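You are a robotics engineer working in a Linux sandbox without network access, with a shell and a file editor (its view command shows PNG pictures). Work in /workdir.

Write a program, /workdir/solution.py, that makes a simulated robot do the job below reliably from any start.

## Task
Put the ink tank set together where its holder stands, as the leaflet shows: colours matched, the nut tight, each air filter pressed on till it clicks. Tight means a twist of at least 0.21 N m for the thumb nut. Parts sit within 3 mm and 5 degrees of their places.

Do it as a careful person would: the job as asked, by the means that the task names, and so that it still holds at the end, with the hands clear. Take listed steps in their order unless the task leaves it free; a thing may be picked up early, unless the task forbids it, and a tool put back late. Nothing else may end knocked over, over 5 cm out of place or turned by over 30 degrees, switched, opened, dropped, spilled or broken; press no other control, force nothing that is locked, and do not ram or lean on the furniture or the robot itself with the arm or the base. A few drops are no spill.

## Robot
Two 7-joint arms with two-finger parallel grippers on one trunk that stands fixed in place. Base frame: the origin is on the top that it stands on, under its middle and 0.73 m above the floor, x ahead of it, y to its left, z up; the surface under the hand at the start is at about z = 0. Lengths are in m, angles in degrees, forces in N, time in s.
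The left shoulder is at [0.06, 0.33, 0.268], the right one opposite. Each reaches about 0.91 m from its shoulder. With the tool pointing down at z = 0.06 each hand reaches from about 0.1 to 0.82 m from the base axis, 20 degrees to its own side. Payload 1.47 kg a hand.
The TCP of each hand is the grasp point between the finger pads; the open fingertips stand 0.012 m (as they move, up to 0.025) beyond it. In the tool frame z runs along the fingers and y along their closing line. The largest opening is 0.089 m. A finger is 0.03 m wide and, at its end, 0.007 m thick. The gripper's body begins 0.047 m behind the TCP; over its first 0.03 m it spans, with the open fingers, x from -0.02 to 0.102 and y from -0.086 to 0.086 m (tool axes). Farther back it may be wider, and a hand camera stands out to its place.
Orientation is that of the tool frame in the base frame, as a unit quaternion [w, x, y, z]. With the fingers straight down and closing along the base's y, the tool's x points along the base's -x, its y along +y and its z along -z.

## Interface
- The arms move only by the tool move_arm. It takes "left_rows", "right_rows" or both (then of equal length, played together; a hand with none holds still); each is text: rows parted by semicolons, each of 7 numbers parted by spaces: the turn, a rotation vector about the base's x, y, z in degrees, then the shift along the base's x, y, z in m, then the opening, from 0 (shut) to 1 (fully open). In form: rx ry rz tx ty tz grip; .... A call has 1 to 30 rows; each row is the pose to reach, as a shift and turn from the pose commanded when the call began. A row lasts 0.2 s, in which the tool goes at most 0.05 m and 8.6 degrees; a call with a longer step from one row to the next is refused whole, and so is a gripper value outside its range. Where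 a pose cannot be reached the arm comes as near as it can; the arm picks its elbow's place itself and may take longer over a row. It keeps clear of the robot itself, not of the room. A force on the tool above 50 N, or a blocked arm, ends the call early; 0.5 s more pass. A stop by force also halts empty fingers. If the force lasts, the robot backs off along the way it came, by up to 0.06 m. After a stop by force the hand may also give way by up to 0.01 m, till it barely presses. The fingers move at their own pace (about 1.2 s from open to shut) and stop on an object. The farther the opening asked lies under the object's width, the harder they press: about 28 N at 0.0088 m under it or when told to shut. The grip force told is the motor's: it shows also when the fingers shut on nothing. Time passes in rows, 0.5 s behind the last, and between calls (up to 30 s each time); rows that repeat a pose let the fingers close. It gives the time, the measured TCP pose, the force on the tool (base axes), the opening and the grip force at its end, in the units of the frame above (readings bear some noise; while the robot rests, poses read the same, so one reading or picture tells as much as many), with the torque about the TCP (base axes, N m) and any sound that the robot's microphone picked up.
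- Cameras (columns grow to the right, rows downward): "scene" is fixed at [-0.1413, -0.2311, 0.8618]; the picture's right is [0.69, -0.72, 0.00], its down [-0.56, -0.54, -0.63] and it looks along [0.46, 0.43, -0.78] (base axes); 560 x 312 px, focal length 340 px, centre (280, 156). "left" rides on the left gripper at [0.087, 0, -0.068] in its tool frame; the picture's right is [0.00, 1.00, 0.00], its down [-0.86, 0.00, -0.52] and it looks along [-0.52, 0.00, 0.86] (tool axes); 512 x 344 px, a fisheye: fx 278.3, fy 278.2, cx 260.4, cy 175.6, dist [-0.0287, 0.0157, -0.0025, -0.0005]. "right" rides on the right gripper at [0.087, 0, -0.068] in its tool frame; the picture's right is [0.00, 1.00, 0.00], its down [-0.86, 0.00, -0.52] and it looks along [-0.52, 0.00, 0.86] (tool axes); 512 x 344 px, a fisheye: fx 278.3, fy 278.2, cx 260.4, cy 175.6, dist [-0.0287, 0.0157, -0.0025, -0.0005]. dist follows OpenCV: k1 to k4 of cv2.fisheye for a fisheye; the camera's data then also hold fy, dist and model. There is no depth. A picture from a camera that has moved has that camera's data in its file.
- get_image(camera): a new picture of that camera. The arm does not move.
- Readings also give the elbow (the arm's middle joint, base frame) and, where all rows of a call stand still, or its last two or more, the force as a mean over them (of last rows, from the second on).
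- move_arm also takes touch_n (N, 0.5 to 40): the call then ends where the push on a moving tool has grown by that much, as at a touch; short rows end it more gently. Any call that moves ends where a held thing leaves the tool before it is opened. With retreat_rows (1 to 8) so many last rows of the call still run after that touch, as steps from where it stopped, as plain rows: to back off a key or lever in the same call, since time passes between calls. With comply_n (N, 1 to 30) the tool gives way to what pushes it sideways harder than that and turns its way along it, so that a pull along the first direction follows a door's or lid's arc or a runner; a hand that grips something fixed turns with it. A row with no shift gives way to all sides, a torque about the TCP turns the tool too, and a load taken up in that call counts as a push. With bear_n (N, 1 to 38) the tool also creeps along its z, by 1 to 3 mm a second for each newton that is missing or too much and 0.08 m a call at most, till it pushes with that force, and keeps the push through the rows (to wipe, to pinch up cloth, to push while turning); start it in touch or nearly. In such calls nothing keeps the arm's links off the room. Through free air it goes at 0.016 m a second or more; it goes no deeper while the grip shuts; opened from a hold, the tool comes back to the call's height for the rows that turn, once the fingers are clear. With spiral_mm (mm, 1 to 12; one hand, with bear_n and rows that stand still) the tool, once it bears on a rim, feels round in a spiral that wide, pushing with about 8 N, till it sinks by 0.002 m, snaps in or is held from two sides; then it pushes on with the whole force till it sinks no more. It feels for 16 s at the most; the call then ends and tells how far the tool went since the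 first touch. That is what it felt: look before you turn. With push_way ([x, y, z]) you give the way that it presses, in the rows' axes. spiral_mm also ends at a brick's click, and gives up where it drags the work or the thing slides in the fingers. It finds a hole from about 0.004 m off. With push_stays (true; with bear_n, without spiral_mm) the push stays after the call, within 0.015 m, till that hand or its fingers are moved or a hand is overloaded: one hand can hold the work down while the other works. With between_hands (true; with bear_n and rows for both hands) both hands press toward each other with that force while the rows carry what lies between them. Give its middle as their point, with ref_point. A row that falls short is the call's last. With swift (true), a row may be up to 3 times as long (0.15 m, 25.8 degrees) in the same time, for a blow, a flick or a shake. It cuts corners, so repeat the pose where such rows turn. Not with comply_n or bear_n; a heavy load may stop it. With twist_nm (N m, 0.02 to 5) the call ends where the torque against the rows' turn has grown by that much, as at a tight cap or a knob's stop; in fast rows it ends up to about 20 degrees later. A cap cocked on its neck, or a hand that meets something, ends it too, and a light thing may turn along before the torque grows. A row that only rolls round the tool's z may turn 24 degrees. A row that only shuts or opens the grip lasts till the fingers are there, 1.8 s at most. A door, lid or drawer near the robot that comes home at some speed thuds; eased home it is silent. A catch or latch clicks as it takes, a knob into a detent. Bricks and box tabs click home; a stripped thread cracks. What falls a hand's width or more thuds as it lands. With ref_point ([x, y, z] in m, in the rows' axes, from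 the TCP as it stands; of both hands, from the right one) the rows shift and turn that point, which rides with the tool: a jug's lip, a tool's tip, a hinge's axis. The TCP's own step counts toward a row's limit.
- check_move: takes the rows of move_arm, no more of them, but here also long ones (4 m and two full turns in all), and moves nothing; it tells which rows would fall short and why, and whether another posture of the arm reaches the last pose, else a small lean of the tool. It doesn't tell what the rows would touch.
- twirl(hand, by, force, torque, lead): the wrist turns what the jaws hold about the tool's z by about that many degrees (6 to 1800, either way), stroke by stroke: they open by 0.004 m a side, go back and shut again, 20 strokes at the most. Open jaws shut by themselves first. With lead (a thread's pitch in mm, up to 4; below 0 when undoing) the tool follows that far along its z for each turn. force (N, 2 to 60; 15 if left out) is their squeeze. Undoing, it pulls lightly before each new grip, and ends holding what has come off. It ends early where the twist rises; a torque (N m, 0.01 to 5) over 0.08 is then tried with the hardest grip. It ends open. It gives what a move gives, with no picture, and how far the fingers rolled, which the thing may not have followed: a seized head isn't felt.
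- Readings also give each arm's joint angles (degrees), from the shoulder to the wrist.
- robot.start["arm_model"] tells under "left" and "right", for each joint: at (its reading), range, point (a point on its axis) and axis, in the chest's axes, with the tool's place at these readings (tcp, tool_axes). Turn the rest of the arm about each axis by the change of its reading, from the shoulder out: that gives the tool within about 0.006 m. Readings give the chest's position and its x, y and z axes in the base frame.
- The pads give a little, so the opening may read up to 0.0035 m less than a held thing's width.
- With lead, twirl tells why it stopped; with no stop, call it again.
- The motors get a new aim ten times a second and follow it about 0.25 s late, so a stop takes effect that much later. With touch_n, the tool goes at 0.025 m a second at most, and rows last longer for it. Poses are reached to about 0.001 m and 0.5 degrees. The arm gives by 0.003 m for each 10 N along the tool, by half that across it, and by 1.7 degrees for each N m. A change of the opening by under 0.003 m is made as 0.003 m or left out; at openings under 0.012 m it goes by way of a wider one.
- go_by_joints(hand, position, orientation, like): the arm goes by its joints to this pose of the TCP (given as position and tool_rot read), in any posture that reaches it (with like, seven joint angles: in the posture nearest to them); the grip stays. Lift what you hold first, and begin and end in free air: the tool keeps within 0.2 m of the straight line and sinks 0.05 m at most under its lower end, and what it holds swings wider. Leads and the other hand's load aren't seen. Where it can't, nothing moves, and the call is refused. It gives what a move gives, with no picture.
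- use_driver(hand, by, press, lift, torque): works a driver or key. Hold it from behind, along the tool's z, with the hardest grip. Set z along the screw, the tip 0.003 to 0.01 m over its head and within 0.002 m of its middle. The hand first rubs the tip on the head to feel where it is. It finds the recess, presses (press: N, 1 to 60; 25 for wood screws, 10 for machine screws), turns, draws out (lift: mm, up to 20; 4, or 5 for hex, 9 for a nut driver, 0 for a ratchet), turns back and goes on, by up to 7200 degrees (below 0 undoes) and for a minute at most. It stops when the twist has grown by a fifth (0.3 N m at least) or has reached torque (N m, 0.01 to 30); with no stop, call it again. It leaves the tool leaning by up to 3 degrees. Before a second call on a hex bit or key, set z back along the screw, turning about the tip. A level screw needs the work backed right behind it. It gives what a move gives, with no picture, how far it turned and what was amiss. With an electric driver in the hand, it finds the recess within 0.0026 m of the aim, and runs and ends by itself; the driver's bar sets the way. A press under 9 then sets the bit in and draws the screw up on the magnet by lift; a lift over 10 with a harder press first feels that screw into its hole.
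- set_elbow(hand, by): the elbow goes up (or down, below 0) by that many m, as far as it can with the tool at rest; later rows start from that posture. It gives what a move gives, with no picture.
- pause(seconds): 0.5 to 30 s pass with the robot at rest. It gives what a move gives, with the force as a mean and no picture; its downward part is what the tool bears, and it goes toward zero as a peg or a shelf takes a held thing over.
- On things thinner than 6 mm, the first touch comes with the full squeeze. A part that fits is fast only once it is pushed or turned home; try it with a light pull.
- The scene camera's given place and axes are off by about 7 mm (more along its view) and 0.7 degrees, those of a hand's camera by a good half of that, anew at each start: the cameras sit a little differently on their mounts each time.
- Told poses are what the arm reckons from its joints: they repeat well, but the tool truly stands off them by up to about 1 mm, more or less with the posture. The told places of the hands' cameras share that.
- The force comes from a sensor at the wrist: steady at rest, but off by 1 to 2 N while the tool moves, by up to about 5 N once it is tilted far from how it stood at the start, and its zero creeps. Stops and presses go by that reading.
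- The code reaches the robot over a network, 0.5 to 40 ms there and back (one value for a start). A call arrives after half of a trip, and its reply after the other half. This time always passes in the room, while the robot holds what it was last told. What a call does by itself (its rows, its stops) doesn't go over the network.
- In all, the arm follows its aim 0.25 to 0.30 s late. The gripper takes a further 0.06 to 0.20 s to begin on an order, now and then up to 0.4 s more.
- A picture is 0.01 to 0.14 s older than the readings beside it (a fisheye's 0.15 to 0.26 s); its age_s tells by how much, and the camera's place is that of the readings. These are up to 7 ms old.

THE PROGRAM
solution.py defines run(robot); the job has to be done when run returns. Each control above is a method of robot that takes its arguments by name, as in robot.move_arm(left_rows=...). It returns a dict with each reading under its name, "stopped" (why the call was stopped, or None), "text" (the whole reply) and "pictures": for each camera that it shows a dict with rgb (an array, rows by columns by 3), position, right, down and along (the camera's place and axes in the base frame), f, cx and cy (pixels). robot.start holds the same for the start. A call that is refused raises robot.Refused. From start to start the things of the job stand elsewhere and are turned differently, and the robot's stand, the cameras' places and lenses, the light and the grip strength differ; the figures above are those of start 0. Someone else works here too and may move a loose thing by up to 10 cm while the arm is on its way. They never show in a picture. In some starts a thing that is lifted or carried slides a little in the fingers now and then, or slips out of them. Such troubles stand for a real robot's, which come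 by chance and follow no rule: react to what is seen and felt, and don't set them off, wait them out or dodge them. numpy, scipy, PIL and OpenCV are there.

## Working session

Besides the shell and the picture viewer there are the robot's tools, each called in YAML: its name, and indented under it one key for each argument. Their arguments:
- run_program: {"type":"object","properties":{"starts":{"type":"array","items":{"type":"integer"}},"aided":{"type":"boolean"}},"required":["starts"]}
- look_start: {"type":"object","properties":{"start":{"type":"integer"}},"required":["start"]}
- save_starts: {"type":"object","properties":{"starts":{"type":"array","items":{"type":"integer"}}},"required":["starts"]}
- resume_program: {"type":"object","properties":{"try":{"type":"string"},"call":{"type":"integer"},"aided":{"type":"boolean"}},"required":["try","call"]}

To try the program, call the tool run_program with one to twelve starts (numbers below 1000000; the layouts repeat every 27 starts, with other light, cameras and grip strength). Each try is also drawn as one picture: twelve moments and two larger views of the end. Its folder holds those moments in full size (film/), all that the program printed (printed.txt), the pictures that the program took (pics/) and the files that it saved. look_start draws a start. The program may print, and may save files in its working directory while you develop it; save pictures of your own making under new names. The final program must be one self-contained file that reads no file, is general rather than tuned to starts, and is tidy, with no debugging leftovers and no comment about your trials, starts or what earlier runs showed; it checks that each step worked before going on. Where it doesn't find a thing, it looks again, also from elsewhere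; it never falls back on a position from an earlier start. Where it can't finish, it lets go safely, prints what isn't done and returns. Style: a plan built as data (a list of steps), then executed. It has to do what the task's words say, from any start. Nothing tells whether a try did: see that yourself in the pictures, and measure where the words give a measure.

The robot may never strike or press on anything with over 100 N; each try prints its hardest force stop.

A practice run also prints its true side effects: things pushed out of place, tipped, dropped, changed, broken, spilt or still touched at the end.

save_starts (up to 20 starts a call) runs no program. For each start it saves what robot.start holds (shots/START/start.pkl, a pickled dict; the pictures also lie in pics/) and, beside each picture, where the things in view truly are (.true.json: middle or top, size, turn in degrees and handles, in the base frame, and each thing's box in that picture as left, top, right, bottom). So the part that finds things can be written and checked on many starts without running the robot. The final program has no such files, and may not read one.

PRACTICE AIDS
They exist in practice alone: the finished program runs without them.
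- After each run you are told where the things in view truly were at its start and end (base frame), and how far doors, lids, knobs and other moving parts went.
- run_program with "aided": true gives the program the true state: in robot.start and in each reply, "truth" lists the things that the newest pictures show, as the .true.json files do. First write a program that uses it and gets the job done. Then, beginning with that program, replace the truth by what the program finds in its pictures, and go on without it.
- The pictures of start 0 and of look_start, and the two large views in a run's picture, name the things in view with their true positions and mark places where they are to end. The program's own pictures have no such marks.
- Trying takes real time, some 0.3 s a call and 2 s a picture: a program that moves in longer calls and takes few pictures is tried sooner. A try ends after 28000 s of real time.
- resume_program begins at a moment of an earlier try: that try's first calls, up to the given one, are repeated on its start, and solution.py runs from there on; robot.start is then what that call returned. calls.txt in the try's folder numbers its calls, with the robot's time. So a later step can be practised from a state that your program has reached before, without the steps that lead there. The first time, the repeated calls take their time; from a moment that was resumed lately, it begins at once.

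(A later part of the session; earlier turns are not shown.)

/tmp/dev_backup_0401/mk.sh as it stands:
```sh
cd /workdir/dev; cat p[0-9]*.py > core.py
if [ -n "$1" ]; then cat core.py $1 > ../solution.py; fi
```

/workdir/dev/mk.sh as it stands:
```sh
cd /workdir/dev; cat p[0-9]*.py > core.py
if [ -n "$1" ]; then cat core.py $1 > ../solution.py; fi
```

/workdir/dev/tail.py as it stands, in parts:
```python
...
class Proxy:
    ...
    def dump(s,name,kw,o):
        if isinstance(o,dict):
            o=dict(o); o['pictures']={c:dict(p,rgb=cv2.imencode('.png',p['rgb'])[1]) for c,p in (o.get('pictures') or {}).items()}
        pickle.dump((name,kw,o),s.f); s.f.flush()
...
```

run_program:
  starts: [190,194,197,201,202,203,206,207,212,214]

```text
start 190: the program ran to its end; ended at 961 s after 544 calls; force stops 0; side effects: none; picture: runs/031_start190/film.png
truly, at the start (base frame, m): cyan ink tank middle [0.434, 0.225, 0.059], turned -65.0 degrees; magenta ink tank middle [0.154, 0.391, 0.05], turned 65.0 degrees; yellow ink tank middle [0.334, 0.515, 0.059], turned -132.0 degrees; black ink tank middle [0.224, 0.512, 0.059], turned 111.0 degrees; clamp bar middle [0.232, -0.065, 0.026], turned -90.0 degrees; cyan air filter middle [0.288, -0.149, 0.02], turned 77.0 degrees; magenta air filter middle [0.375, 0.113, 0.02], turned 145.0 degrees; yellow air filter middle [0.114, 0.151, 0.011], turned -117.0 degrees; black air filter middle [0.356, -0.176, 0.02], turned 69.0 degrees; thumb nut middle [0.305, -0.096, 0.023], turned 176.0 degrees; leaflet middle [0.64, 0.194, 0.133], turned -91.0 degrees; blue project board middle [0.355, 0.175, 0.011], turned -90.0 degrees; tank holder middle [0.262, 0.175, 0.064], turned -90.0 degrees
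truly, at the end (base frame, m): cyan ink tank middle [0.27, 0.253, 0.067], turned -90.0 degrees; magenta ink tank middle [0.27, 0.211, 0.067], turned -90.0 degrees; yellow ink tank middle [0.27, 0.139, 0.067], turned -90.0 degrees; black ink tank middle [0.27, 0.096, 0.067], turned -90.0 degrees; clamp bar middle [0.261, 0.176, 0.102], turned -90.0 degrees; cyan air filter middle [0.26, 0.253, 0.12], turned -162.0 degrees; magenta air filter middle [0.26, 0.211, 0.12], turned -177.0 degrees; yellow air filter middle [0.26, 0.139, 0.12], turned -128.0 degrees; black air filter middle [0.26, 0.096, 0.12], turned 74.0 degrees; thumb nut middle [0.26, 0.175, 0.121], turned 144.0 degrees; box of coloured card middle [-0.005, -0.63, 0.039], turned 180.0 degrees
put the magenta tank into its pocket: the magenta tank slipped out of the fingers
The set is put together.

start 194: the program ran to its end; ended at 1007 s after 542 calls; force stops 0; side effects: none; picture: runs/031_start194/film.png
truly, at the start (base frame, m): cyan ink tank middle [0.448, 0.348, 0.059], turned 106.0 degrees; magenta ink tank middle [0.191, 0.542, 0.059], turned -179.0 degrees; yellow ink tank middle [0.347, 0.408, 0.059], turned -77.0 degrees; black ink tank middle [0.154, 0.461, 0.05], turned 68.0 degrees; clamp bar middle [0.232, -0.065, 0.026], turned -90.0 degrees; cyan air filter middle [0.282, -0.142, 0.02], turned -14.0 degrees; magenta air filter middle [0.386, 0.06, 0.02], turned 129.0 degrees; yellow air filter middle [0.295, -0.027, 0.02], turned -168.0 degrees; black air filter middle [0.341, -0.217, 0.01], turned 172.0 degrees; thumb nut middle [0.127, 0.171, 0.014], turned 57.0 degrees; leaflet middle [0.635, 0.175, 0.133], turned -90.0 degrees; blue project board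 middle [0.355, 0.175, 0.011], turned -90.0 degrees; tank holder middle [0.262, 0.175, 0.064], turned -90.0 degrees
truly, at the end (base frame, m): cyan ink tank middle [0.271, 0.253, 0.067], turned -90.0 degrees; magenta ink tank middle [0.271, 0.211, 0.067], turned -90.0 degrees; yellow ink tank middle [0.27, 0.139, 0.067], turned -90.0 degrees; black ink tank middle [0.271, 0.096, 0.067], turned -90.0 degrees; clamp bar middle [0.26, 0.175, 0.102], turned 90.0 degrees; cyan air filter middle [0.261, 0.253, 0.12], turned -74.0 degrees; magenta air filter middle [0.261, 0.211, 0.12], turned 124.0 degrees; yellow air filter middle [0.26, 0.139, 0.12], turned 127.0 degrees; black air filter middle [0.261, 0.096, 0.12], turned 157.0 degrees; thumb nut middle [0.26, 0.175, 0.121], turned 30.0 degrees; box of coloured card middle [-0.005, -0.63, 0.039], turned -180.0 degrees
The set is put together.

start 197: the program ran to its end; ended at 883 s after 501 calls; force stops 1, the hardest at 50 N; side effects: none; picture: runs/031_start197/film.png
truly, at the start (base frame, m): cyan ink tank middle [0.363, 0.34, 0.059], turned 12.0 degrees; magenta ink tank middle [0.287, 0.507, 0.059], turned -82.0 degrees; yellow ink tank middle [0.399, 0.473, 0.059], turned 79.0 degrees; black ink tank middle [0.32, 0.423, 0.059], turned 107.0 degrees; clamp bar middle [0.232, -0.065, 0.026], turned -90.0 degrees; cyan air filter middle [0.319, -0.182, 0.02], turned -95.0 degrees; magenta air filter middle [0.384, 0.275, 0.02], turned 67.0 degrees; yellow air filter middle [0.124, -0.008, 0.011], turned -106.0 degrees; black air filter middle [0.407, -0.099, 0.02], turned -115.0 degrees; thumb nut middle [0.166, -0.054, 0.015], turned 90.0 degrees; leaflet middle [0.64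, 0.174, 0.133], turned -91.0 degrees; blue project board middle [0.355, 0.175, 0.011], turned -90.0 degrees; tank holder middle [0.262, 0.175, 0.064], turned -90.0 degrees
truly, at the end (base frame, m): cyan ink tank middle [0.271, 0.252, 0.067], turned -90.0 degrees; magenta ink tank middle [0.271, 0.211, 0.067], turned -90.0 degrees; yellow ink tank middle [0.271, 0.139, 0.067], turned -90.0 degrees; black ink tank middle [0.27, 0.096, 0.067], turned -90.0 degrees; clamp bar middle [0.261, 0.174, 0.102], turned 90.0 degrees; cyan air filter middle [0.261, 0.252, 0.12], turned 87.0 degrees; magenta air filter middle [0.261, 0.211, 0.12], turned -118.0 degrees; yellow air filter middle [0.261, 0.139, 0.12], turned -154.0 degrees; black air filter middle [0.26, 0.096, 0.12], turned -112.0 degrees; thumb nut middle [0.26, 0.175, 0.121], turned 156.0 degrees; box of coloured card middle [-0.005, -0.63, 0.039], turned -180.0 degrees
The set is put together.

start 201: the program ran to its end; ended at 890 s after 495 calls; force stops 0; side effects: none; picture: runs/031_start201/film.png
truly, at the start (base frame, m): cyan ink tank middle [0.378, 0.16, 0.059], turned 33.0 degrees; magenta ink tank middle [0.251, 0.522, 0.059], turned -44.0 degrees; yellow ink tank middle [0.397, 0.492, 0.059], turned 153.0 degrees; black ink tank middle [0.214, 0.376, 0.059], turned 84.0 degrees; clamp bar middle [0.232, -0.065, 0.026], turned -90.0 degrees; cyan air filter middle [0.096, -0.11, 0.011], turned -95.0 degrees; magenta air filter middle [0.375, 0.047, 0.02], turned 132.0 degrees; yellow air filter middle [0.274, -0.065, 0.02], turned -78.0 degrees; black air filter middle [0.4, -0.06, 0.02], turned -47.0 degrees; thumb nut middle [0.171, -0.005, 0.014], turned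 -140.0 degrees; leaflet middle [0.635, 0.175, 0.133], turned -90.0 degrees; blue project board middle [0.355, 0.175, 0.011], turned -90.0 degrees; tank holder middle [0.262, 0.175, 0.064], turned -90.0 degrees
truly, at the end (base frame, m): cyan ink tank middle [0.27, 0.254, 0.067], turned -90.0 degrees; magenta ink tank middle [0.27, 0.212, 0.067], turned -90.0 degrees; yellow ink tank middle [0.271, 0.14, 0.067], turned -90.0 degrees; black ink tank middle [0.271, 0.097, 0.067], turned -90.0 degrees; clamp bar middle [0.261, 0.176, 0.102], turned -90.0 degrees; cyan air filter middle [0.26, 0.254, 0.12], turned -155.0 degrees; magenta air filter middle [0.26, 0.212, 0.12], turned 121.0 degrees; yellow air filter middle [0.26, 0.14, 0.12], turned -80.0 degrees; black air filter middle [0.261, 0.097, 0.12], turned -39.0 degrees; thumb nut middle [0.26, 0.176, 0.121], turned -60.0 degrees; box of coloured card middle [-0.005, -0.63, 0.039], turned -180.0 degrees
The set is put together.

start 202: the program ran to its end; ended at 1028 s after 554 calls; force stops 0; side effects: none; picture: runs/031_start202/film.png
truly, at the start (base frame, m): cyan ink tank middle [0.427, 0.126, 0.059], turned 59.0 degrees; magenta ink tank middle [0.219, 0.358, 0.059], turned 179.0 degrees; yellow ink tank middle [0.42, 0.489, 0.059], turned -171.0 degrees; black ink tank middle [0.251, 0.516, 0.059], turned -121.0 degrees; clamp bar middle [0.232, -0.065, 0.026], turned -90.0 degrees; cyan air filter middle [0.305, -0.115, 0.02], turned 180.0 degrees; magenta air filter middle [0.341, 0.107, 0.02], turned -135.0 degrees; yellow air filter middle [0.143, -0.036, 0.01], turned 176.0 degrees; black air filter middle [0.426, -0.053, 0.02], turned -72.0 degrees; thumb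 nut middle [0.11, 0.235, 0.014], turned 82.0 degrees; blue project board middle [0.355, 0.175, 0.011], turned -90.0 degrees; tank holder middle [0.262, 0.175, 0.064], turned -90.0 degrees; leaflet middle [0.643, 0.133, 0.133], turned -90.0 degrees
truly, at the end (base frame, m): cyan ink tank middle [0.271, 0.253, 0.067], turned -90.0 degrees; magenta ink tank middle [0.27, 0.211, 0.067], turned -89.0 degrees; yellow ink tank middle [0.27, 0.139, 0.067], turned -89.0 degrees; black ink tank middle [0.27, 0.097, 0.067], turned -90.0 degrees; clamp bar middle [0.26, 0.175, 0.102], turned 90.0 degrees; cyan air filter middle [0.261, 0.253, 0.12], turned 11.0 degrees; magenta air filter middle [0.26, 0.211, 0.12], turned -22.0 degrees; yellow air filter middle [0.26, 0.139, 0.12], turned -23.0 degrees; black air filter middle [0.26, 0.097, 0.12], turned -74.0 degrees; thumb nut middle [0.26, 0.175, 0.121], turned 68.0 degrees; box of coloured card middle [-0.005, -0.63, 0.039], turned 180.0 degrees
The set is put together.

start 203: the program ran to its end; ended at 920 s after 498 calls; force stops 0; side effects: vent yellow is still touched; picture: runs/031_start203/film.png
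truly, at the start (base frame, m): cyan ink tank middle [0.412, 0.301, 0.059], turned -167.0 degrees; magenta ink tank middle [0.12, 0.462, 0.017], turned -126.0 degrees; yellow ink tank middle [0.361, 0.431, 0.059], turned 7.0 degrees; black ink tank middle [0.161, 0.369, 0.05], turned 18.0 degrees; clamp bar middle [0.232, -0.065, 0.026], turned -90.0 degrees; cyan air filter middle [0.315, -0.181, 0.02], turned -147.0 degrees; magenta air filter middle [0.404, 0.073, 0.02], turned 25.0 degrees; yellow air filter middle [0.19, 0.188, 0.02], turned 157.0 degrees; black air filter middle [0.416, -0.082, 0.02], turned 127.0 degrees; thumb nut middle [0.149, 0.034, 0.014], turned -98.0 degrees; leaflet middle [0.635, 0.175, 0.133], turned -90.0 degrees; tank holder middle [0.262, 0.175, 0.064], turned -90.0 degrees; blue project board middle [0.355, 0.175, 0.011], turned -90.0 degrees
truly, at the end (base frame, m): cyan ink tank middle [0.271, 0.253, 0.067], turned -90.0 degrees; magenta ink tank middle [0.271, 0.211, 0.067], turned -90.0 degrees; yellow ink tank middle [0.27, 0.139, 0.067], turned -90.0 degrees; black ink tank middle [0.27, 0.096, 0.067], turned -90.0 degrees; clamp bar middle [0.261, 0.175, 0.102], turned 89.0 degrees; cyan air filter middle [0.261, 0.253, 0.12], turned -146.0 degrees; magenta air filter middle [0.261, 0.211, 0.12], turned 35.0 degrees; yellow air filter middle [0.159, 0.163, 0.103], turned 157.0 degrees; black air filter middle [0.416, -0.082, 0.02], turned 127.0 degrees; thumb nut middle [0.26, 0.175, 0.121], turned -13.0 degrees; tank holder middle [0.262, 0.175, 0.064], turned -90.0 degrees; blue project board middle [0.355, 0.175, 0.011], turned -90.0 degrees; box of coloured card middle [-0.005, -0.63, 0.039], turned 180.0 degrees
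put the yellow filter on its tank: the left arm fell short
put the yellow filter on its tank: the left arm fell short
put the yellow filter on its tank: the left arm fell short
put the yellow filter on its tank: the left arm fell short
put the yellow filter on its tank: the left arm fell short
put the yellow filter on its tank: the left arm fell short
put the yellow filter on its tank: the left arm fell short
put the yellow filter on its tank: the left arm fell short
put the yellow filter on its tank: the left arm fell short
put the yellow filter on its tank: the left arm fell short
put the black filter on its tank: the left arm fell short
put the black filter on its tank: the left arm fell short
put the black filter on its tank: the left arm fell short
put the black filter on its tank: the left arm fell short
put the black filter on its tank: the left arm fell short
put the black filter on its tank: the left arm fell short
put the black filter on its tank: the left arm fell short
put the black filter on its tank: the left arm fell short
put the black filter on its tank: the left arm fell short
put the black filter on its tank: the left arm fell short
take the hands clear: the left arm fell short
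take the hands clear: the left arm fell short
take the hands clear: the left arm fell short
take the hands clear: the left arm fell short
Not done: put the yellow filter on its tank; press the yellow filter till it clicks; put the black filter on its tank; press the black filter till it clicks; check the finished set; take the hands clear

start 206: the program ran to its end; ended at 1117 s after 624 calls; force stops 0; side effects: none; picture: runs/031_start206/film.png
truly, at the start (base frame, m): cyan ink tank middle [0.351, 0.264, 0.059], turned 0.0 degrees; magenta ink tank middle [0.065, 0.439, 0.025], turned 99.0 degrees; yellow ink tank middle [0.315, 0.535, 0.059], turned 10.0 degrees; black ink tank middle [0.256, 0.541, 0.059], turned -167.0 degrees; clamp bar middle [0.182, -0.065, 0.026], turned -90.0 degrees; cyan air filter middle [0.095, -0.122, 0.011], turned 64.0 degrees; magenta air filter middle [0.404, 0.212, 0.02], turned 106.0 degrees; yellow air filter middle [0.096, 0.194, 0.011], turned 87.0 degrees; black air filter middle [0.326, -0.15, 0.02], turned -71.0 degrees; thumb nut middle [0.125, 0.045, 0.014], turned 157.0 degrees; leaflet middle [0.585, 0.175, 0.133], turned -90.0 degrees; blue project board middle [0.305, 0.175, 0.011], turned -90.0 degrees; tank holder middle [0.212, 0.175, 0.064], turned -90.0 degrees
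truly, at the end (base frame, m): cyan ink tank middle [0.22, 0.253, 0.067], turned -90.0 degrees; magenta ink tank middle [0.22, 0.21, 0.067], turned -90.0 degrees; yellow ink tank middle [0.22, 0.138, 0.067], turned -90.0 degrees; black ink tank middle [0.219, 0.096, 0.067], turned -90.0 degrees; clamp bar middle [0.209, 0.175, 0.102], turned -90.0 degrees; cyan air filter middle [0.21, 0.253, 0.12], turned 94.0 degrees; magenta air filter middle [0.21, 0.21, 0.12], turned -84.0 degrees; yellow air filter middle [0.21, 0.138, 0.12], turned 80.0 degrees; black air filter middle [0.209, 0.096, 0.12], turned -69.0 degrees; thumb nut middle [0.21, 0.175, 0.121], turned -126.0 degrees
put the yellow tank into its pocket: the yellow tank slipped out of the fingers
put the yellow tank into its pocket: the yellow tank slipped out of the fingers
The set is put together.

start 207: the program ran to its end; ended at 1102 s after 588 calls; force stops 0; side effects: none; picture: runs/031_start207/film.png
truly, at the start (base frame, m): cyan ink tank middle [0.362, 0.322, 0.059], turned -171.0 degrees; magenta ink tank middle [0.124, 0.47, 0.017], turned 7.0 degrees; yellow ink tank middle [0.398, 0.473, 0.059], turned 103.0 degrees; black ink tank middle [0.255, 0.457, 0.059], turned -88.0 degrees; clamp bar middle [0.232, -0.065, 0.026], turned -90.0 degrees; cyan air filter middle [0.287, -0.209, 0.01], turned -1.0 degrees; magenta air filter middle [0.423, 0.237, 0.02], turned -60.0 degrees; yellow air filter middle [0.077, 0.027, 0.011], turned -125.0 degrees; black air filter middle [0.389, -0.154, 0.02], turned -97.0 degrees; thumb nut middle [0.275, -0.095, 0.023], turned -174.0 degrees; blue project board middle [0.355, 0.175, 0.011], turned -90.0 degrees;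 tank holder middle [0.262, 0.175, 0.064], turned -90.0 degrees; leaflet middle [0.635, 0.175, 0.133], turned -90.0 degrees
truly, at the end (base frame, m): cyan ink tank middle [0.27, 0.253, 0.067], turned -90.0 degrees; magenta ink tank middle [0.27, 0.211, 0.067], turned -89.0 degrees; yellow ink tank middle [0.27, 0.139, 0.067], turned -90.0 degrees; black ink tank middle [0.27, 0.096, 0.067], turned -90.0 degrees; clamp bar middle [0.26, 0.174, 0.102], turned 90.0 degrees; cyan air filter middle [0.26, 0.253, 0.12], turned -23.0 degrees; magenta air filter middle [0.26, 0.211, 0.12], turned -57.0 degrees; yellow air filter middle [0.26, 0.139, 0.12], turned -50.0 degrees; black air filter middle [0.26, 0.096, 0.12], turned -101.0 degrees; thumb nut middle [0.26, 0.175, 0.121], turned 25.0 degrees; box of coloured card middle [-0.005, -0.63, 0.039], turned 180.0 degrees
The set is put together.

start 212: the program ran to its end; ended at 1038 s after 556 calls; force stops 0; side effects: none; picture: runs/031_start212/film.png
truly, at the start (base frame, m): cyan ink tank middle [0.356, 0.311, 0.059], turned 19.0 degrees; magenta ink tank middle [0.204, 0.471, 0.059], turned -16.0 degrees; yellow ink tank middle [0.398, 0.609, 0.017], turned 59.0 degrees; black ink tank middle [0.109, 0.432, 0.05], turned 117.0 degrees; clamp bar middle [0.232, -0.065, 0.026], turned -90.0 degrees; cyan air filter middle [0.174, -0.128, 0.011], turned -94.0 degrees; magenta air filter middle [0.425, 0.114, 0.02], turned -114.0 degrees; yellow air filter middle [0.19, -0.027, 0.02], turned -41.0 degrees; black air filter middle [0.419, -0.106, 0.02], turned 80.0 degrees; thumb nut middle [0.306, -0.03, 0.023], turned -144.0 degrees; leaflet middle [0.635, 0.175, 0.133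], turned -90.0 degrees; blue project board middle [0.355, 0.175, 0.011], turned -90.0 degrees; tank holder middle [0.262, 0.175, 0.064], turned -90.0 degrees
truly, at the end (base frame, m): cyan ink tank middle [0.271, 0.253, 0.067], turned -91.0 degrees; magenta ink tank middle [0.271, 0.211, 0.067], turned -90.0 degrees; yellow ink tank middle [0.27, 0.138, 0.067], turned -90.0 degrees; black ink tank middle [0.27, 0.096, 0.067], turned -90.0 degrees; clamp bar middle [0.26, 0.174, 0.102], turned -91.0 degrees; cyan air filter middle [0.261, 0.253, 0.12], turned 83.0 degrees; magenta air filter middle [0.261, 0.211, 0.12], turned 65.0 degrees; yellow air filter middle [0.26, 0.138, 0.12], turned -2.0 degrees; black air filter middle [0.26, 0.096, 0.12], turned 83.0 degrees; thumb nut middle [0.26, 0.175, 0.121], turned 123.0 degrees; box of coloured card middle [-0.005, -0.63, 0.039], turned 180.0 degrees
The set is put together.

start 214: the program ran to its end; ended at 1052 s after 604 calls; force stops 0; side effects: none; picture: runs/031_start214/film.png
truly, at the start (base frame, m): cyan ink tank middle [0.442, 0.286, 0.059], turned -77.0 degrees; magenta ink tank middle [0.281, 0.509, 0.059], turned 174.0 degrees; yellow ink tank middle [0.387, 0.524, 0.059], turned -147.0 degrees; black ink tank middle [0.204, 0.374, 0.059], turned 95.0 degrees; clamp bar middle [0.232, -0.065, 0.026], turned -90.0 degrees; cyan air filter middle [0.286, -0.159, 0.02], turned 79.0 degrees; magenta air filter middle [0.381, 0.012, 0.02], turned 81.0 degrees; yellow air filter middle [0.305, -0.055, 0.02], turned 180.0 degrees; black air filter middle [0.45, -0.053, 0.02], turned 37.0 degrees; thumb nut middle [0.133, 0.188, 0.014], turned 67.0 degrees; leaflet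 middle [0.635, 0.175, 0.133], turned -90.0 degrees; tank holder middle [0.262, 0.175, 0.064], turned -90.0 degrees; blue project board middle [0.355, 0.175, 0.011], turned -90.0 degrees
truly, at the end (base frame, m): cyan ink tank middle [0.271, 0.253, 0.067], turned -90.0 degrees; magenta ink tank middle [0.271, 0.211, 0.067], turned -90.0 degrees; yellow ink tank middle [0.27, 0.139, 0.067], turned -89.0 degrees; black ink tank middle [0.27, 0.096, 0.067], turned -90.0 degrees; clamp bar middle [0.26, 0.174, 0.102], turned -90.0 degrees; cyan air filter middle [0.261, 0.253, 0.12], turned -96.0 degrees; magenta air filter middle [0.261, 0.211, 0.12], turned 80.0 degrees; yellow air filter middle [0.26, 0.139, 0.12], turned 179.0 degrees; black air filter middle [0.26, 0.096, 0.12], turned 41.0 degrees; thumb nut middle [0.26, 0.175, 0.121], turned 80.0 degrees; box of coloured card middle [-0.005, -0.63, 0.039], turned -180.0 degrees
put the magenta tank into its pocket: the yellow tank is no longer where it was
put the magenta tank into its pocket: the yellow tank is no longer where it was
put the magenta filter on its tank: the fingers didn't shut on the magenta filter
The set is put together.
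```

```bash
cd /workdir; tail -36 runs/031_start203/calls.txt | awk '{d=$2-p; p=$2; printf "%s%s:%.1f ",substr($4,1,2),$1,d}'; echo; sed -n 1,205p dev/p6_plan.py; cat dev/p1_kin.py
```

```text
go460:882.2 go461:5.8 go462:1.1 mo463:1.3 pa464:1.1 ge465:0.0 mo466:1.6 pa467:1.0 ge468:0.1 mo469:1.2 mo470:4.0 mo471:1.3 mo472:1.6 mo473:0.7 mo474:0.8 mo475:0.7 mo476:0.8 mo477:0.7 mo478:0.8 mo479:0.7 mo480:0.8 mo481:0.8 mo482:0.7 mo483:0.8 mo484:0.7 mo485:0.8 mo486:0.7 mo487:0.8 mo488:0.7 mo489:0.8 mo490:0.7 mo491:0.8 mo492:0.7 mo493:0.8 mo494:0.7 mo495:0.8 


# ---------------------------------------------------------------- the robot's body, and where it has room

WIDEST = 0.0888
GAP = 0.006  # between each pad and a part before the grip shuts
CRUISE = 0.15  # the hand and its load travel above everything on the table
FAR = 0.05  # clearances beyond this all count the same
DROP = 0.004  # how far a part that is put down may be let fall where the fingers have no room
DRAG = 0.03  # how far a cornered part is drawn at a time
BEST_MERIT = 10.0  # of a pose with the fingers straight down and room all round
CAMERA = np.array([0.087, 0.0, -0.068])
LINK_RADII = np.array([0.062, 0.062, 0.058, 0.058, 0.058, 0.07, 0.056, 0.05, 0.05, 0.05, 0.052, 0.045])


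def hand_balls(opening):
    """The gripper and its camera, as rows of x, y, z and radius in the tool frame."""
    tip, half = finger_reach(opening), opening / 2
    balls = [(*CAMERA, 0.022), (0.062, 0, -0.094, 0.013), (-0.044, 0, -0.093, 0.021), (-0.044, 0, -0.11, 0.021),
             (0, 0, -0.068, 0.024), (0, 0, -0.14, 0.046), (0, 0, -0.175, 0.042), (0, 0, -0.21, 0.042),
             (0, 0, -0.25, 0.048)]
    for s in (-1, 1):
        balls += [(x, s * (half + y), tip - up, 0) for x in (-0.015, -0.005, 0.005, 0.015)
                  for up, thick in ((0, 0.007), (0.01, 0.013), (0.022, 0.013), (0.036, 0.014)) for y in (0, thick)]
        balls += [(0, s * (half + 0.012), tip - 0.052, 0.013), (0, s * (0.036 + 0.85 * half), tip - 0.076, 0.014),
                  (0, s * 0.032, -0.07, 0.026), (0, s * 0.02, -0.105, 0.036),
                  (0.021, s * 0.048, -0.047, 0), (-0.021, s * 0.048, -0.047, 0)]
    return np.array(balls)


def bulky(balls):
    return balls[balls[:, 3] > 0]


def link_centres(points, axes):
    shoulder, upper, elbow, wrist = (points[:, j] for j in (1, 2, 3, 4))
    return np.stack([shoulder - 0.045 * axes[:, 1], shoulder + 0.045 * axes[:, 1],
                     *(shoulder + s * (upper - shoulder) for s in (0.25, 0.5, 0.75)), elbow,
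                     *(elbow + s * (wrist - elbow) for s in (0.2, 0.4, 0.6, 0.8, 1.0)),
                     wrist + 0.08 * axes[:, 5]], 1)


def carried(tools, balls):
    """The balls' centres for each tool pose."""
    return balls[:, :3] @ tools[:, :3, :3].transpose(0, 2, 1) + tools[:, None, :3, 3]


def clearance(centres, radii, obstacles):
    """For each row of balls, its least distance from the (shape, pose) obstacles."""
    least = np.full(centres.shape[:2], FAR)
    low, high = centres.min((0, 1), initial=9.0), centres.max((0, 1), initial=-9.0)
    for shape, at in obstacles:
        middle, reach = apply(at, shape.middle), shape.radius + FAR + radii
        if np.linalg.norm(middle - np.clip(middle, low, high)) < reach.max():
            near = np.square(centres - middle).sum(-1) < reach ** 2
            distance = shape.distance(apply(inv(at), centres[near])) - np.broadcast_to(radii, near.shape)[near]
            least[near] = np.minimum(least[near], distance)
    return least.min(1)


def spacing(centres, radii, others, other_radii):
    """For each row, the least distance between two sets of balls."""
    between = np.linalg.norm(centres[:, :, None] - others[:, None], axis=-1)
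    return (between - radii[:, None] - other_radii).min((1, 2), initial=FAR)


def way_out(tools):
    """The direction in which a hand comes to a place and leaves it: between its own axis and straight up."""
    way, closing = Z - tools[..., :3, 2], tools[..., :3, 1]
    return unit(way - (way * closing).sum(-1, keepdims=True) * closing)


def backed(tools, distance):
    out = np.array(tools)
    out[..., :3, 3] += distance * way_out(out)
    return out


def look_pose(target, side, slant, distance):
    """The tool pose whose camera sees the target clear of the fingers, at that slant from the vertical."""
    aim = 21.0
    tool = tool_down(target, side, aim - slant)
    return tool @ shift(*-(CAMERA + distance * turn(Y, -aim) @ Z))


def aloft(tool, balls):
    """The pose on the way out of this one where the hand and its load are at cruising height."""
    lowest = (apply(tool, balls[:, :3])[:, 2] - balls[:, 3]).min()
    return backed(tool, max(0.0, CRUISE - lowest) / way_out(tool)[2])


class Body:
    """One arm's reach and bulk."""

    def __init__(self, start, hand, room):
        self.chain, self.room = Chain(start, hand), room
        self.parking = self.outstretched(70.0 if hand == "left" else -40.0)
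        self.neighbour = np.zeros((0, 4))  # the other arm's balls
        self.refused = []  # tool poses that turned out not to work

    def outstretched(self, side):
        return tool_down(raised(self.chain.shoulder[:2], 0.3) + 0.35 * turn(Z, side) @ X, side)

    def balls(self, joints):
        """The whole arm as the other arm has to shun it."""
        tools, points, axes = self.chain.forward(joints)
        hand = bulky(hand_balls(WIDEST))
        return np.vstack([np.c_[link_centres(points, axes)[0], LINK_RADII + 0.02],
                          np.c_[carried(tools, hand)[0], hand[:, 3] + 0.02]])

    def room_at(self, joints, hand, obstacles):
        """For rows of joint angles: the clearance from the obstacles, that from the robot, and the lowest point."""
        tools, points, axes = self.chain.forward(joints)
        links = link_centres(points, axes)
        balls = carried(tools, hand)
        centres, radii = np.concatenate([links[:, 2:], balls], 1), np.r_[LINK_RADII[2:], hand[:, 3]]
        own = np.min([clearance(centres, radii, self.room.mast), clearance(balls, hand[:, 3], self.room.barred),
                      spacing(balls, hand[:, 3], links[:, :4], LINK_RADII[:4]),
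                      spacing(links[:, -1:], LINK_RADII[-1:], links[:, :2], LINK_RADII[:2]),
                      spacing(centres, radii, self.neighbour[None, :, :3], self.neighbour[:, 3])], 0)
        return clearance(centres, radii, obstacles), own, (centres[..., 2] - radii).min(1)

    def ease(self, tools, hand, obstacles, lifts=(0.0,)):
        """How easily the arm takes these poses and the ways out of them (-inf where it can't)."""
        merit, joints = np.full(len(tools), 9.0), None
        for lift in lifts:
            joints, reached = self.chain.inverse(backed(tools, lift), joints)
            things, own, lowest = self.room_at(joints, bulky(hand), obstacles)
            here = 1.5 * ramp(own, 0, 0.04) + ramp(things, 0, 0.02) + ramp(self.chain.play(joints), 0, 15)
            free = reached & (own > 0.003) & (things > 0.002) & (lowest > 0)
            merit = np.minimum(merit, np.where(free, here, -np.inf))
        for bad in self.refused:
            near = np.linalg.norm(tools[:, :3, 3] - bad[:3, 3], axis=1) < 0.02
            merit[near & (np.einsum("nij,ij->n", tools[:, :3, :3], bad[:3, :3]) > 2.85)] = -np.inf
        return merit

    def appraise(self, tools, width, obstacles, lifted=None):
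        """How good poses are for taking or leaving a part (-inf where they won't do); lifted are its points."""
        shape, tools = tools.shape[:-2], tools.reshape(-1, 4, 4)
        merit = np.where(tools[:, 2, 2] < -0.3, 1.5 * -tools[:, 2, 2], -np.inf)
        wide, shut = hand_balls(width + 2 * GAP), hand_balls(width)
        things, ground = np.full((2, len(tools)), FAR)

        def probe(least, balls, lift, solids, limit):
            live = np.flatnonzero(np.isfinite(merit))
            centres = carried(backed(tools[live], lift), balls)
            least[live] = np.minimum(least[live], clearance(centres, balls[:, 3], solids))
            merit[least < limit] = -np.inf

        for balls in shut, wide:
            probe(ground, balls, 0, self.room.ground, 0.0004)
        for lift in 0, 0.012, 0.03, 0.06, 0.1:
            probe(things, wide, lift, obstacles + self.room.barred + self.room.mast, 0.002)
        merit += 3 * ramp(things, 0, 0.012) + 2 * ramp(ground, 0, 0.003)
        live = np.flatnonzero(np.isfinite(merit))
        if len(live):
            merit[live] += self.ease(tools[live], wide, obstacles, (0.0, 0.09, 0.18))
            for lift in () if lifted is None else (0.015, 0.04, 0.08):
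                points = lifted + lift * way_out(tools[live])[:, None]
                merit[live[clearance(points, np.zeros(len(lifted)), obstacles + self.room.robot) < -0.002]] = -np.inf
        return merit.reshape(shape)

    def vantage(self, target, side, slant, distance, hand, obstacles):
        """The pose nearest to the one wished for from which the camera sees the target, or None."""
        changes = np.array(list(product(range(-60, 61, 15), range(-30, 21, 10), (0, 0.03, 0.06, 0.1, 0.15))))
        tools = np.array([look_pose(target, side + a, slant + b, distance + c) for a, b, c in changes])
        merit = self.ease(tools, hand, obstacles) - np.abs(changes) @ (0.015, 0.03, 12)
        merit[(carried(tools, hand)[..., 2] - hand[:, 3]).min(1) < CRUISE] = -np.inf
        eyes = tools[:, :3, :3] @ CAMERA + tools[:, :3, 3]
        sight = target + np.linspace(0.15, 0.9, 16)[:, None] * (eyes - target)[:, None]
        merit += 3 * ramp(clearance(sight, np.zeros(16), obstacles + self.room.robot), 0, 0.015)
        return tools[merit.argmax()] if np.isfinite(merit.max()) else None

    def route(self, joints, tool, hand, obstacles):
        """Postures that lead from these joints through free air to cruising height over the tool pose, or None."""
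        (goal,), (reached,) = self.chain.inverse(aloft(tool, hand), self.chain.inverse(tool)[0])
        ends = np.array([joints, goal])
        higher, there = self.chain.inverse(shift(z=0.08) @ self.chain.forward(ends)[0], ends)
        hubs = np.tile(self.chain.inverse(self.outstretched(0.0))[0], (2, 1))
        hubs[:, 0], hubs[:, 6] = 0.6 * ends[:, 0], ends[:, 6]
        best, most = None, 0.0
        for way in [], higher[there], hubs[:1], hubs[1:], hubs, [*higher[:1][there[:1]], *hubs, *higher[1:][there[1:]]]:
            path = [joints, *way, goal]
            samples = np.vstack([np.linspace(a, b, 30) for a, b in zip(path, path[1:])])
            things, own, lowest = self.room_at(samples, hand, obstacles)
            spare = min(things.min() - min(0.02, things[0], things[-1]), own.min() - min(0.02, own[0], own[-1]),
                        lowest.min() - min(CRUISE - 0.015, lowest[0]), 0.0)
            merit = 0.012 + spare - 0.0005 * len(way)
            if reached and merit > most:
                best, most = path[1:], merit
        return best


# ---------------------------------------------------------------- choosing a grip

@dataclass
class Hold:
    """A way to have a part between the pads."""
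    closing: np.ndarray  # the part's axis along which the fingers close
    width: float
    height: float  # of the point of the part that comes between the pads
    fits: bool = False  # whether the part can be fitted from this hold, with the fingers along its axis
    firmness: float = 0.0
    offset: float = 0.0  # of that point from the part's middle line, along its y



# ---------------------------------------------------------------- kinematics

class Chain:
    """One arm's joints. The elbow is kept up, and rolled aside only where it would fold too far."""

    FREE = [0, 1, 3, 4, 5, 6]
    MARGINS = np.array([4, 4, 4, 0.3, 4, 4, 4])

    def __init__(self, start, hand):
        model = start["arm_model"][hand]
        chest = pose(np.array(start["chest axes"]).T, start["chest position"])
        self.at = np.array(model["at"])
        self.low, self.high = np.array(model["range"]).T
        self.points = apply(chest, model["point"])
        self.axes = unit(np.array(model["axis"]) @ chest[:3, :3].T)
        rot = Rotation.from_matrix(np.array(model["tool_axes"]).T).as_matrix()
        self.tool = chest @ pose(rot, model["tcp"])
        self.shoulder = self.points[0]
        self.cross = np.array([np.cross(np.eye(3), a) for a in self.axes])

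    def forward(self, q):
        """For rows of joint angles: tool poses, and points and directions of the joints' axes."""
        angle = np.radians(np.atleast_2d(q) - self.at)
        rot = np.tile(np.eye(3), (len(angle), 1, 1))
        off = np.zeros((len(angle), 3))
        points, axes = [], []
        for j, k in enumerate(self.cross):
            point = rot @ self.points[j] + off
            points.append(point)
            axes.append(rot @ self.axes[j])
            a = angle[:, j, None, None]
            rot = rot @ (np.eye(3) + np.sin(a) * k + (1 - np.cos(a)) * (k @ k))
            off = point - rot @ self.points[j]
        tool = np.tile(np.eye(4), (len(angle), 1, 1))
        tool[:, :3, :3] = rot @ self.tool[:3, :3]
        tool[:, :3, 3] = rot @ self.tool[:3, 3] + off
        return tool, np.stack(points, 1), np.stack(axes, 1)

    def guess(self, targets):
        wrist = targets[:, :3, 3] - 0.25 * targets[:, :3, 2] - self.shoulder
        q = np.tile([0.0, -10.0, 0.0, 115.0, 0.0, 75.0, 0.0], (len(targets), 1))
        q[:, 0] = np.degrees(np.arctan2(wrist[:, 1], wrist[:, 0])) * np.sign(self.axes[0, 2])
        tool, _, axes = self.forward(q)
        have, want = tool[:, :3, 1], targets[:, :3, 1]
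        q[:, 6] = np.degrees(np.arctan2((np.cross(have, want) * axes[:, 6]).sum(1), (have * want).sum(1)))
        return q

    def converge(self, targets, q):
        """Move rows of joint angles to tool poses; tell which got there."""
        error = np.zeros(len(q))
        busy = np.arange(len(q))
        for _ in range(40):
            tool, points, axes = self.forward(q[busy])
            spin = Rotation.from_matrix(targets[busy, :3, :3] @ tool[:, :3, :3].transpose(0, 2, 1)).as_rotvec()
            miss = np.hstack([targets[busy, :3, 3] - tool[:, :3, 3], 0.3 * spin])
            error[busy] = np.linalg.norm(miss, axis=1)
            jac = np.concatenate([np.cross(axes, tool[:, None, :3, 3] - points), 0.3 * axes], 2)[:, self.FREE]
            normal = jac @ jac.transpose(0, 2, 1) + (1e-5 + 0.1 * error[busy, None, None] ** 2) * np.eye(6)
            step = np.degrees(np.linalg.solve(normal, jac @ miss[..., None])[..., 0])
            step /= np.maximum(1, np.abs(step).max(1, keepdims=True) / 25)
            q[np.ix_(busy, self.FREE)] += step
            busy = busy[error[busy] > 1e-5]
            if not len(busy):
                break
        return q, error < 2e-4

    def play(self, q):
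        """How far the joints are from the ends of their usable ranges."""
        return (np.minimum(q - self.low, self.high - q) - self.MARGINS).min(-1)

    def inverse(self, targets, seed=None):
        """Joint angles for tool poses, and whether each is reached inside the joints' ranges."""
        targets = np.reshape(targets, (-1, 4, 4))
        q, there = self.converge(targets, self.guess(targets) if seed is None else seed * [1, 1, 0, 1, 1, 1, 1])
        for roll in -20, -35, -50:
            beyond = q[:, 3] - self.high[3] + self.MARGINS[3]
            folded = np.flatnonzero(there & (beyond > 0) & (beyond < 5))
            if len(folded):
                q[folded, 2] = roll
                q[folded], there[folded] = self.converge(targets[folded], q[folded])
        if seed is None:
            q[:, 6] = (q[:, 6] + 180) % 360 - 180
        return q, there & (self.play(q) > 0)
```

```bash
cd /workdir; cat > solution.py <<'E'
import pickle, numpy as np
def run(robot):
    s = robot.start
    pickle.dump({k: v for k, v in s.items() if k != "pictures"}, open("s.pkl", "wb"))
    print("\n".join(l for l in s["text"].split("\n") if not l.startswith(("right", "chest")))[:1100])
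    for d in (0, 0, .06), (-.02, -.016, .06), (.03, 0, .05), (0, -.03, .05), (.02, -.03, .05), (.02, -.03, 0):
        rows = ";".join("0 0 0 %f %f %f 0" % tuple(np.array(d) * k / 3) for k in (1, 2, 3))
        print(d, robot.check_move(left_rows=rows)["text"][:260].replace("\n", " "))
E
```

```text
(no output)
```

resume_program:
  try: "031_start203"
  call: 472

```text
start 203: the program ran to its end; ended at 893 s after 6 calls; force stops 0; side effects: vent yellow is still touched; picture: runs/032_start203/film.png
truly, at the start (base frame, m): cyan ink tank middle [0.412, 0.301, 0.059], turned -167.0 degrees; magenta ink tank middle [0.12, 0.462, 0.017], turned -126.0 degrees; yellow ink tank middle [0.361, 0.431, 0.059], turned 7.0 degrees; black ink tank middle [0.161, 0.369, 0.05], turned 18.0 degrees; clamp bar middle [0.232, -0.065, 0.026], turned -90.0 degrees; cyan air filter middle [0.315, -0.181, 0.02], turned -147.0 degrees; magenta air filter middle [0.404, 0.073, 0.02], turned 25.0 degrees; yellow air filter middle [0.19, 0.188, 0.02], turned 157.0 degrees; black air filter middle [0.416, -0.082, 0.02], turned 127.0 degrees; thumb nut middle [0.149, 0.034, 0.014], turned -98.0 degrees; leaflet middle [0.635, 0.175, 0.133], turned -90.0 degrees; tank holder middle [0.262, 0.175, 0.064], turned -90.0 degrees; blue project board middle [0.355, 0.175, 0.011], turned -90.0 degrees
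truly, at the end (base frame, m): cyan ink tank middle [0.27, 0.253, 0.067], turned -90.0 degrees; magenta ink tank middle [0.27, 0.211, 0.067], turned -90.0 degrees; yellow ink tank middle [0.27, 0.139, 0.067], turned -90.0 degrees; black ink tank middle [0.27, 0.096, 0.067], turned -90.0 degrees; clamp bar middle [0.26, 0.174, 0.102], turned 90.0 degrees; cyan air filter middle [0.26, 0.253, 0.12], turned -150.0 degrees; magenta air filter middle [0.26, 0.211, 0.121], turned 30.0 degrees; yellow air filter middle [0.159, 0.162, 0.105], turned 157.0 degrees; black air filter middle [0.416, -0.082, 0.02], turned 127.0 degrees; thumb nut middle [0.26, 0.175, 0.121], turned -36.0 degrees; tank holder middle [0.262, 0.175, 0.064], turned -90.0 degrees; blue project board middle [0.355, 0.175, 0.011], turned -90.0 degrees; box of coloured card middle [-0.005, -0.63, 0.039], turned 180.0 degrees
clock: 892.5
left_position: [0.1516, 0.1563, 0.1255]
left_tool_rot: [-0.144, 0.854, 0.303, 0.398]
left_ft_force: [-0.2, 0.3, -0.3]
left_wrist_torque: [0.02, -0.03, 0.01]
left_opening: 0.0209
left_grip_force: 27.7
left_joint angles: [107.6, -14.5, -8.4, 157.4, -32.2, 81.4, 157.5]
left_elbow: [0.074, 0.3501, 0.5649]
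left hand out of reach, approached as far as the arm can: row 5 (row 5: the arm would meet the robot's body; short by 0.004 m and 0.0 degrees)
left joints allow a turn about the tool's z of: [340.0, -20.0]
(0, 0, 0.06) every row is in reach
(-0.02, -0.016, 0.06) left hand would fall short: row 1, 2, 3 (row 1: the arm would meet the robot's body; short by 0.022 m and 0.0 degrees; no clear posture reaches the last pose from here; it does with the tool turned by [7.0, 6.0, 11.0] degrees about the base axes)
(0.03, 0, 0.05) every row is in reach
(0, -0.03, 0.05) every row is in reach
(0.02, -0.03, 0.05) every row is in reach
(0.02, -0.03, 0) every row is in reach
```

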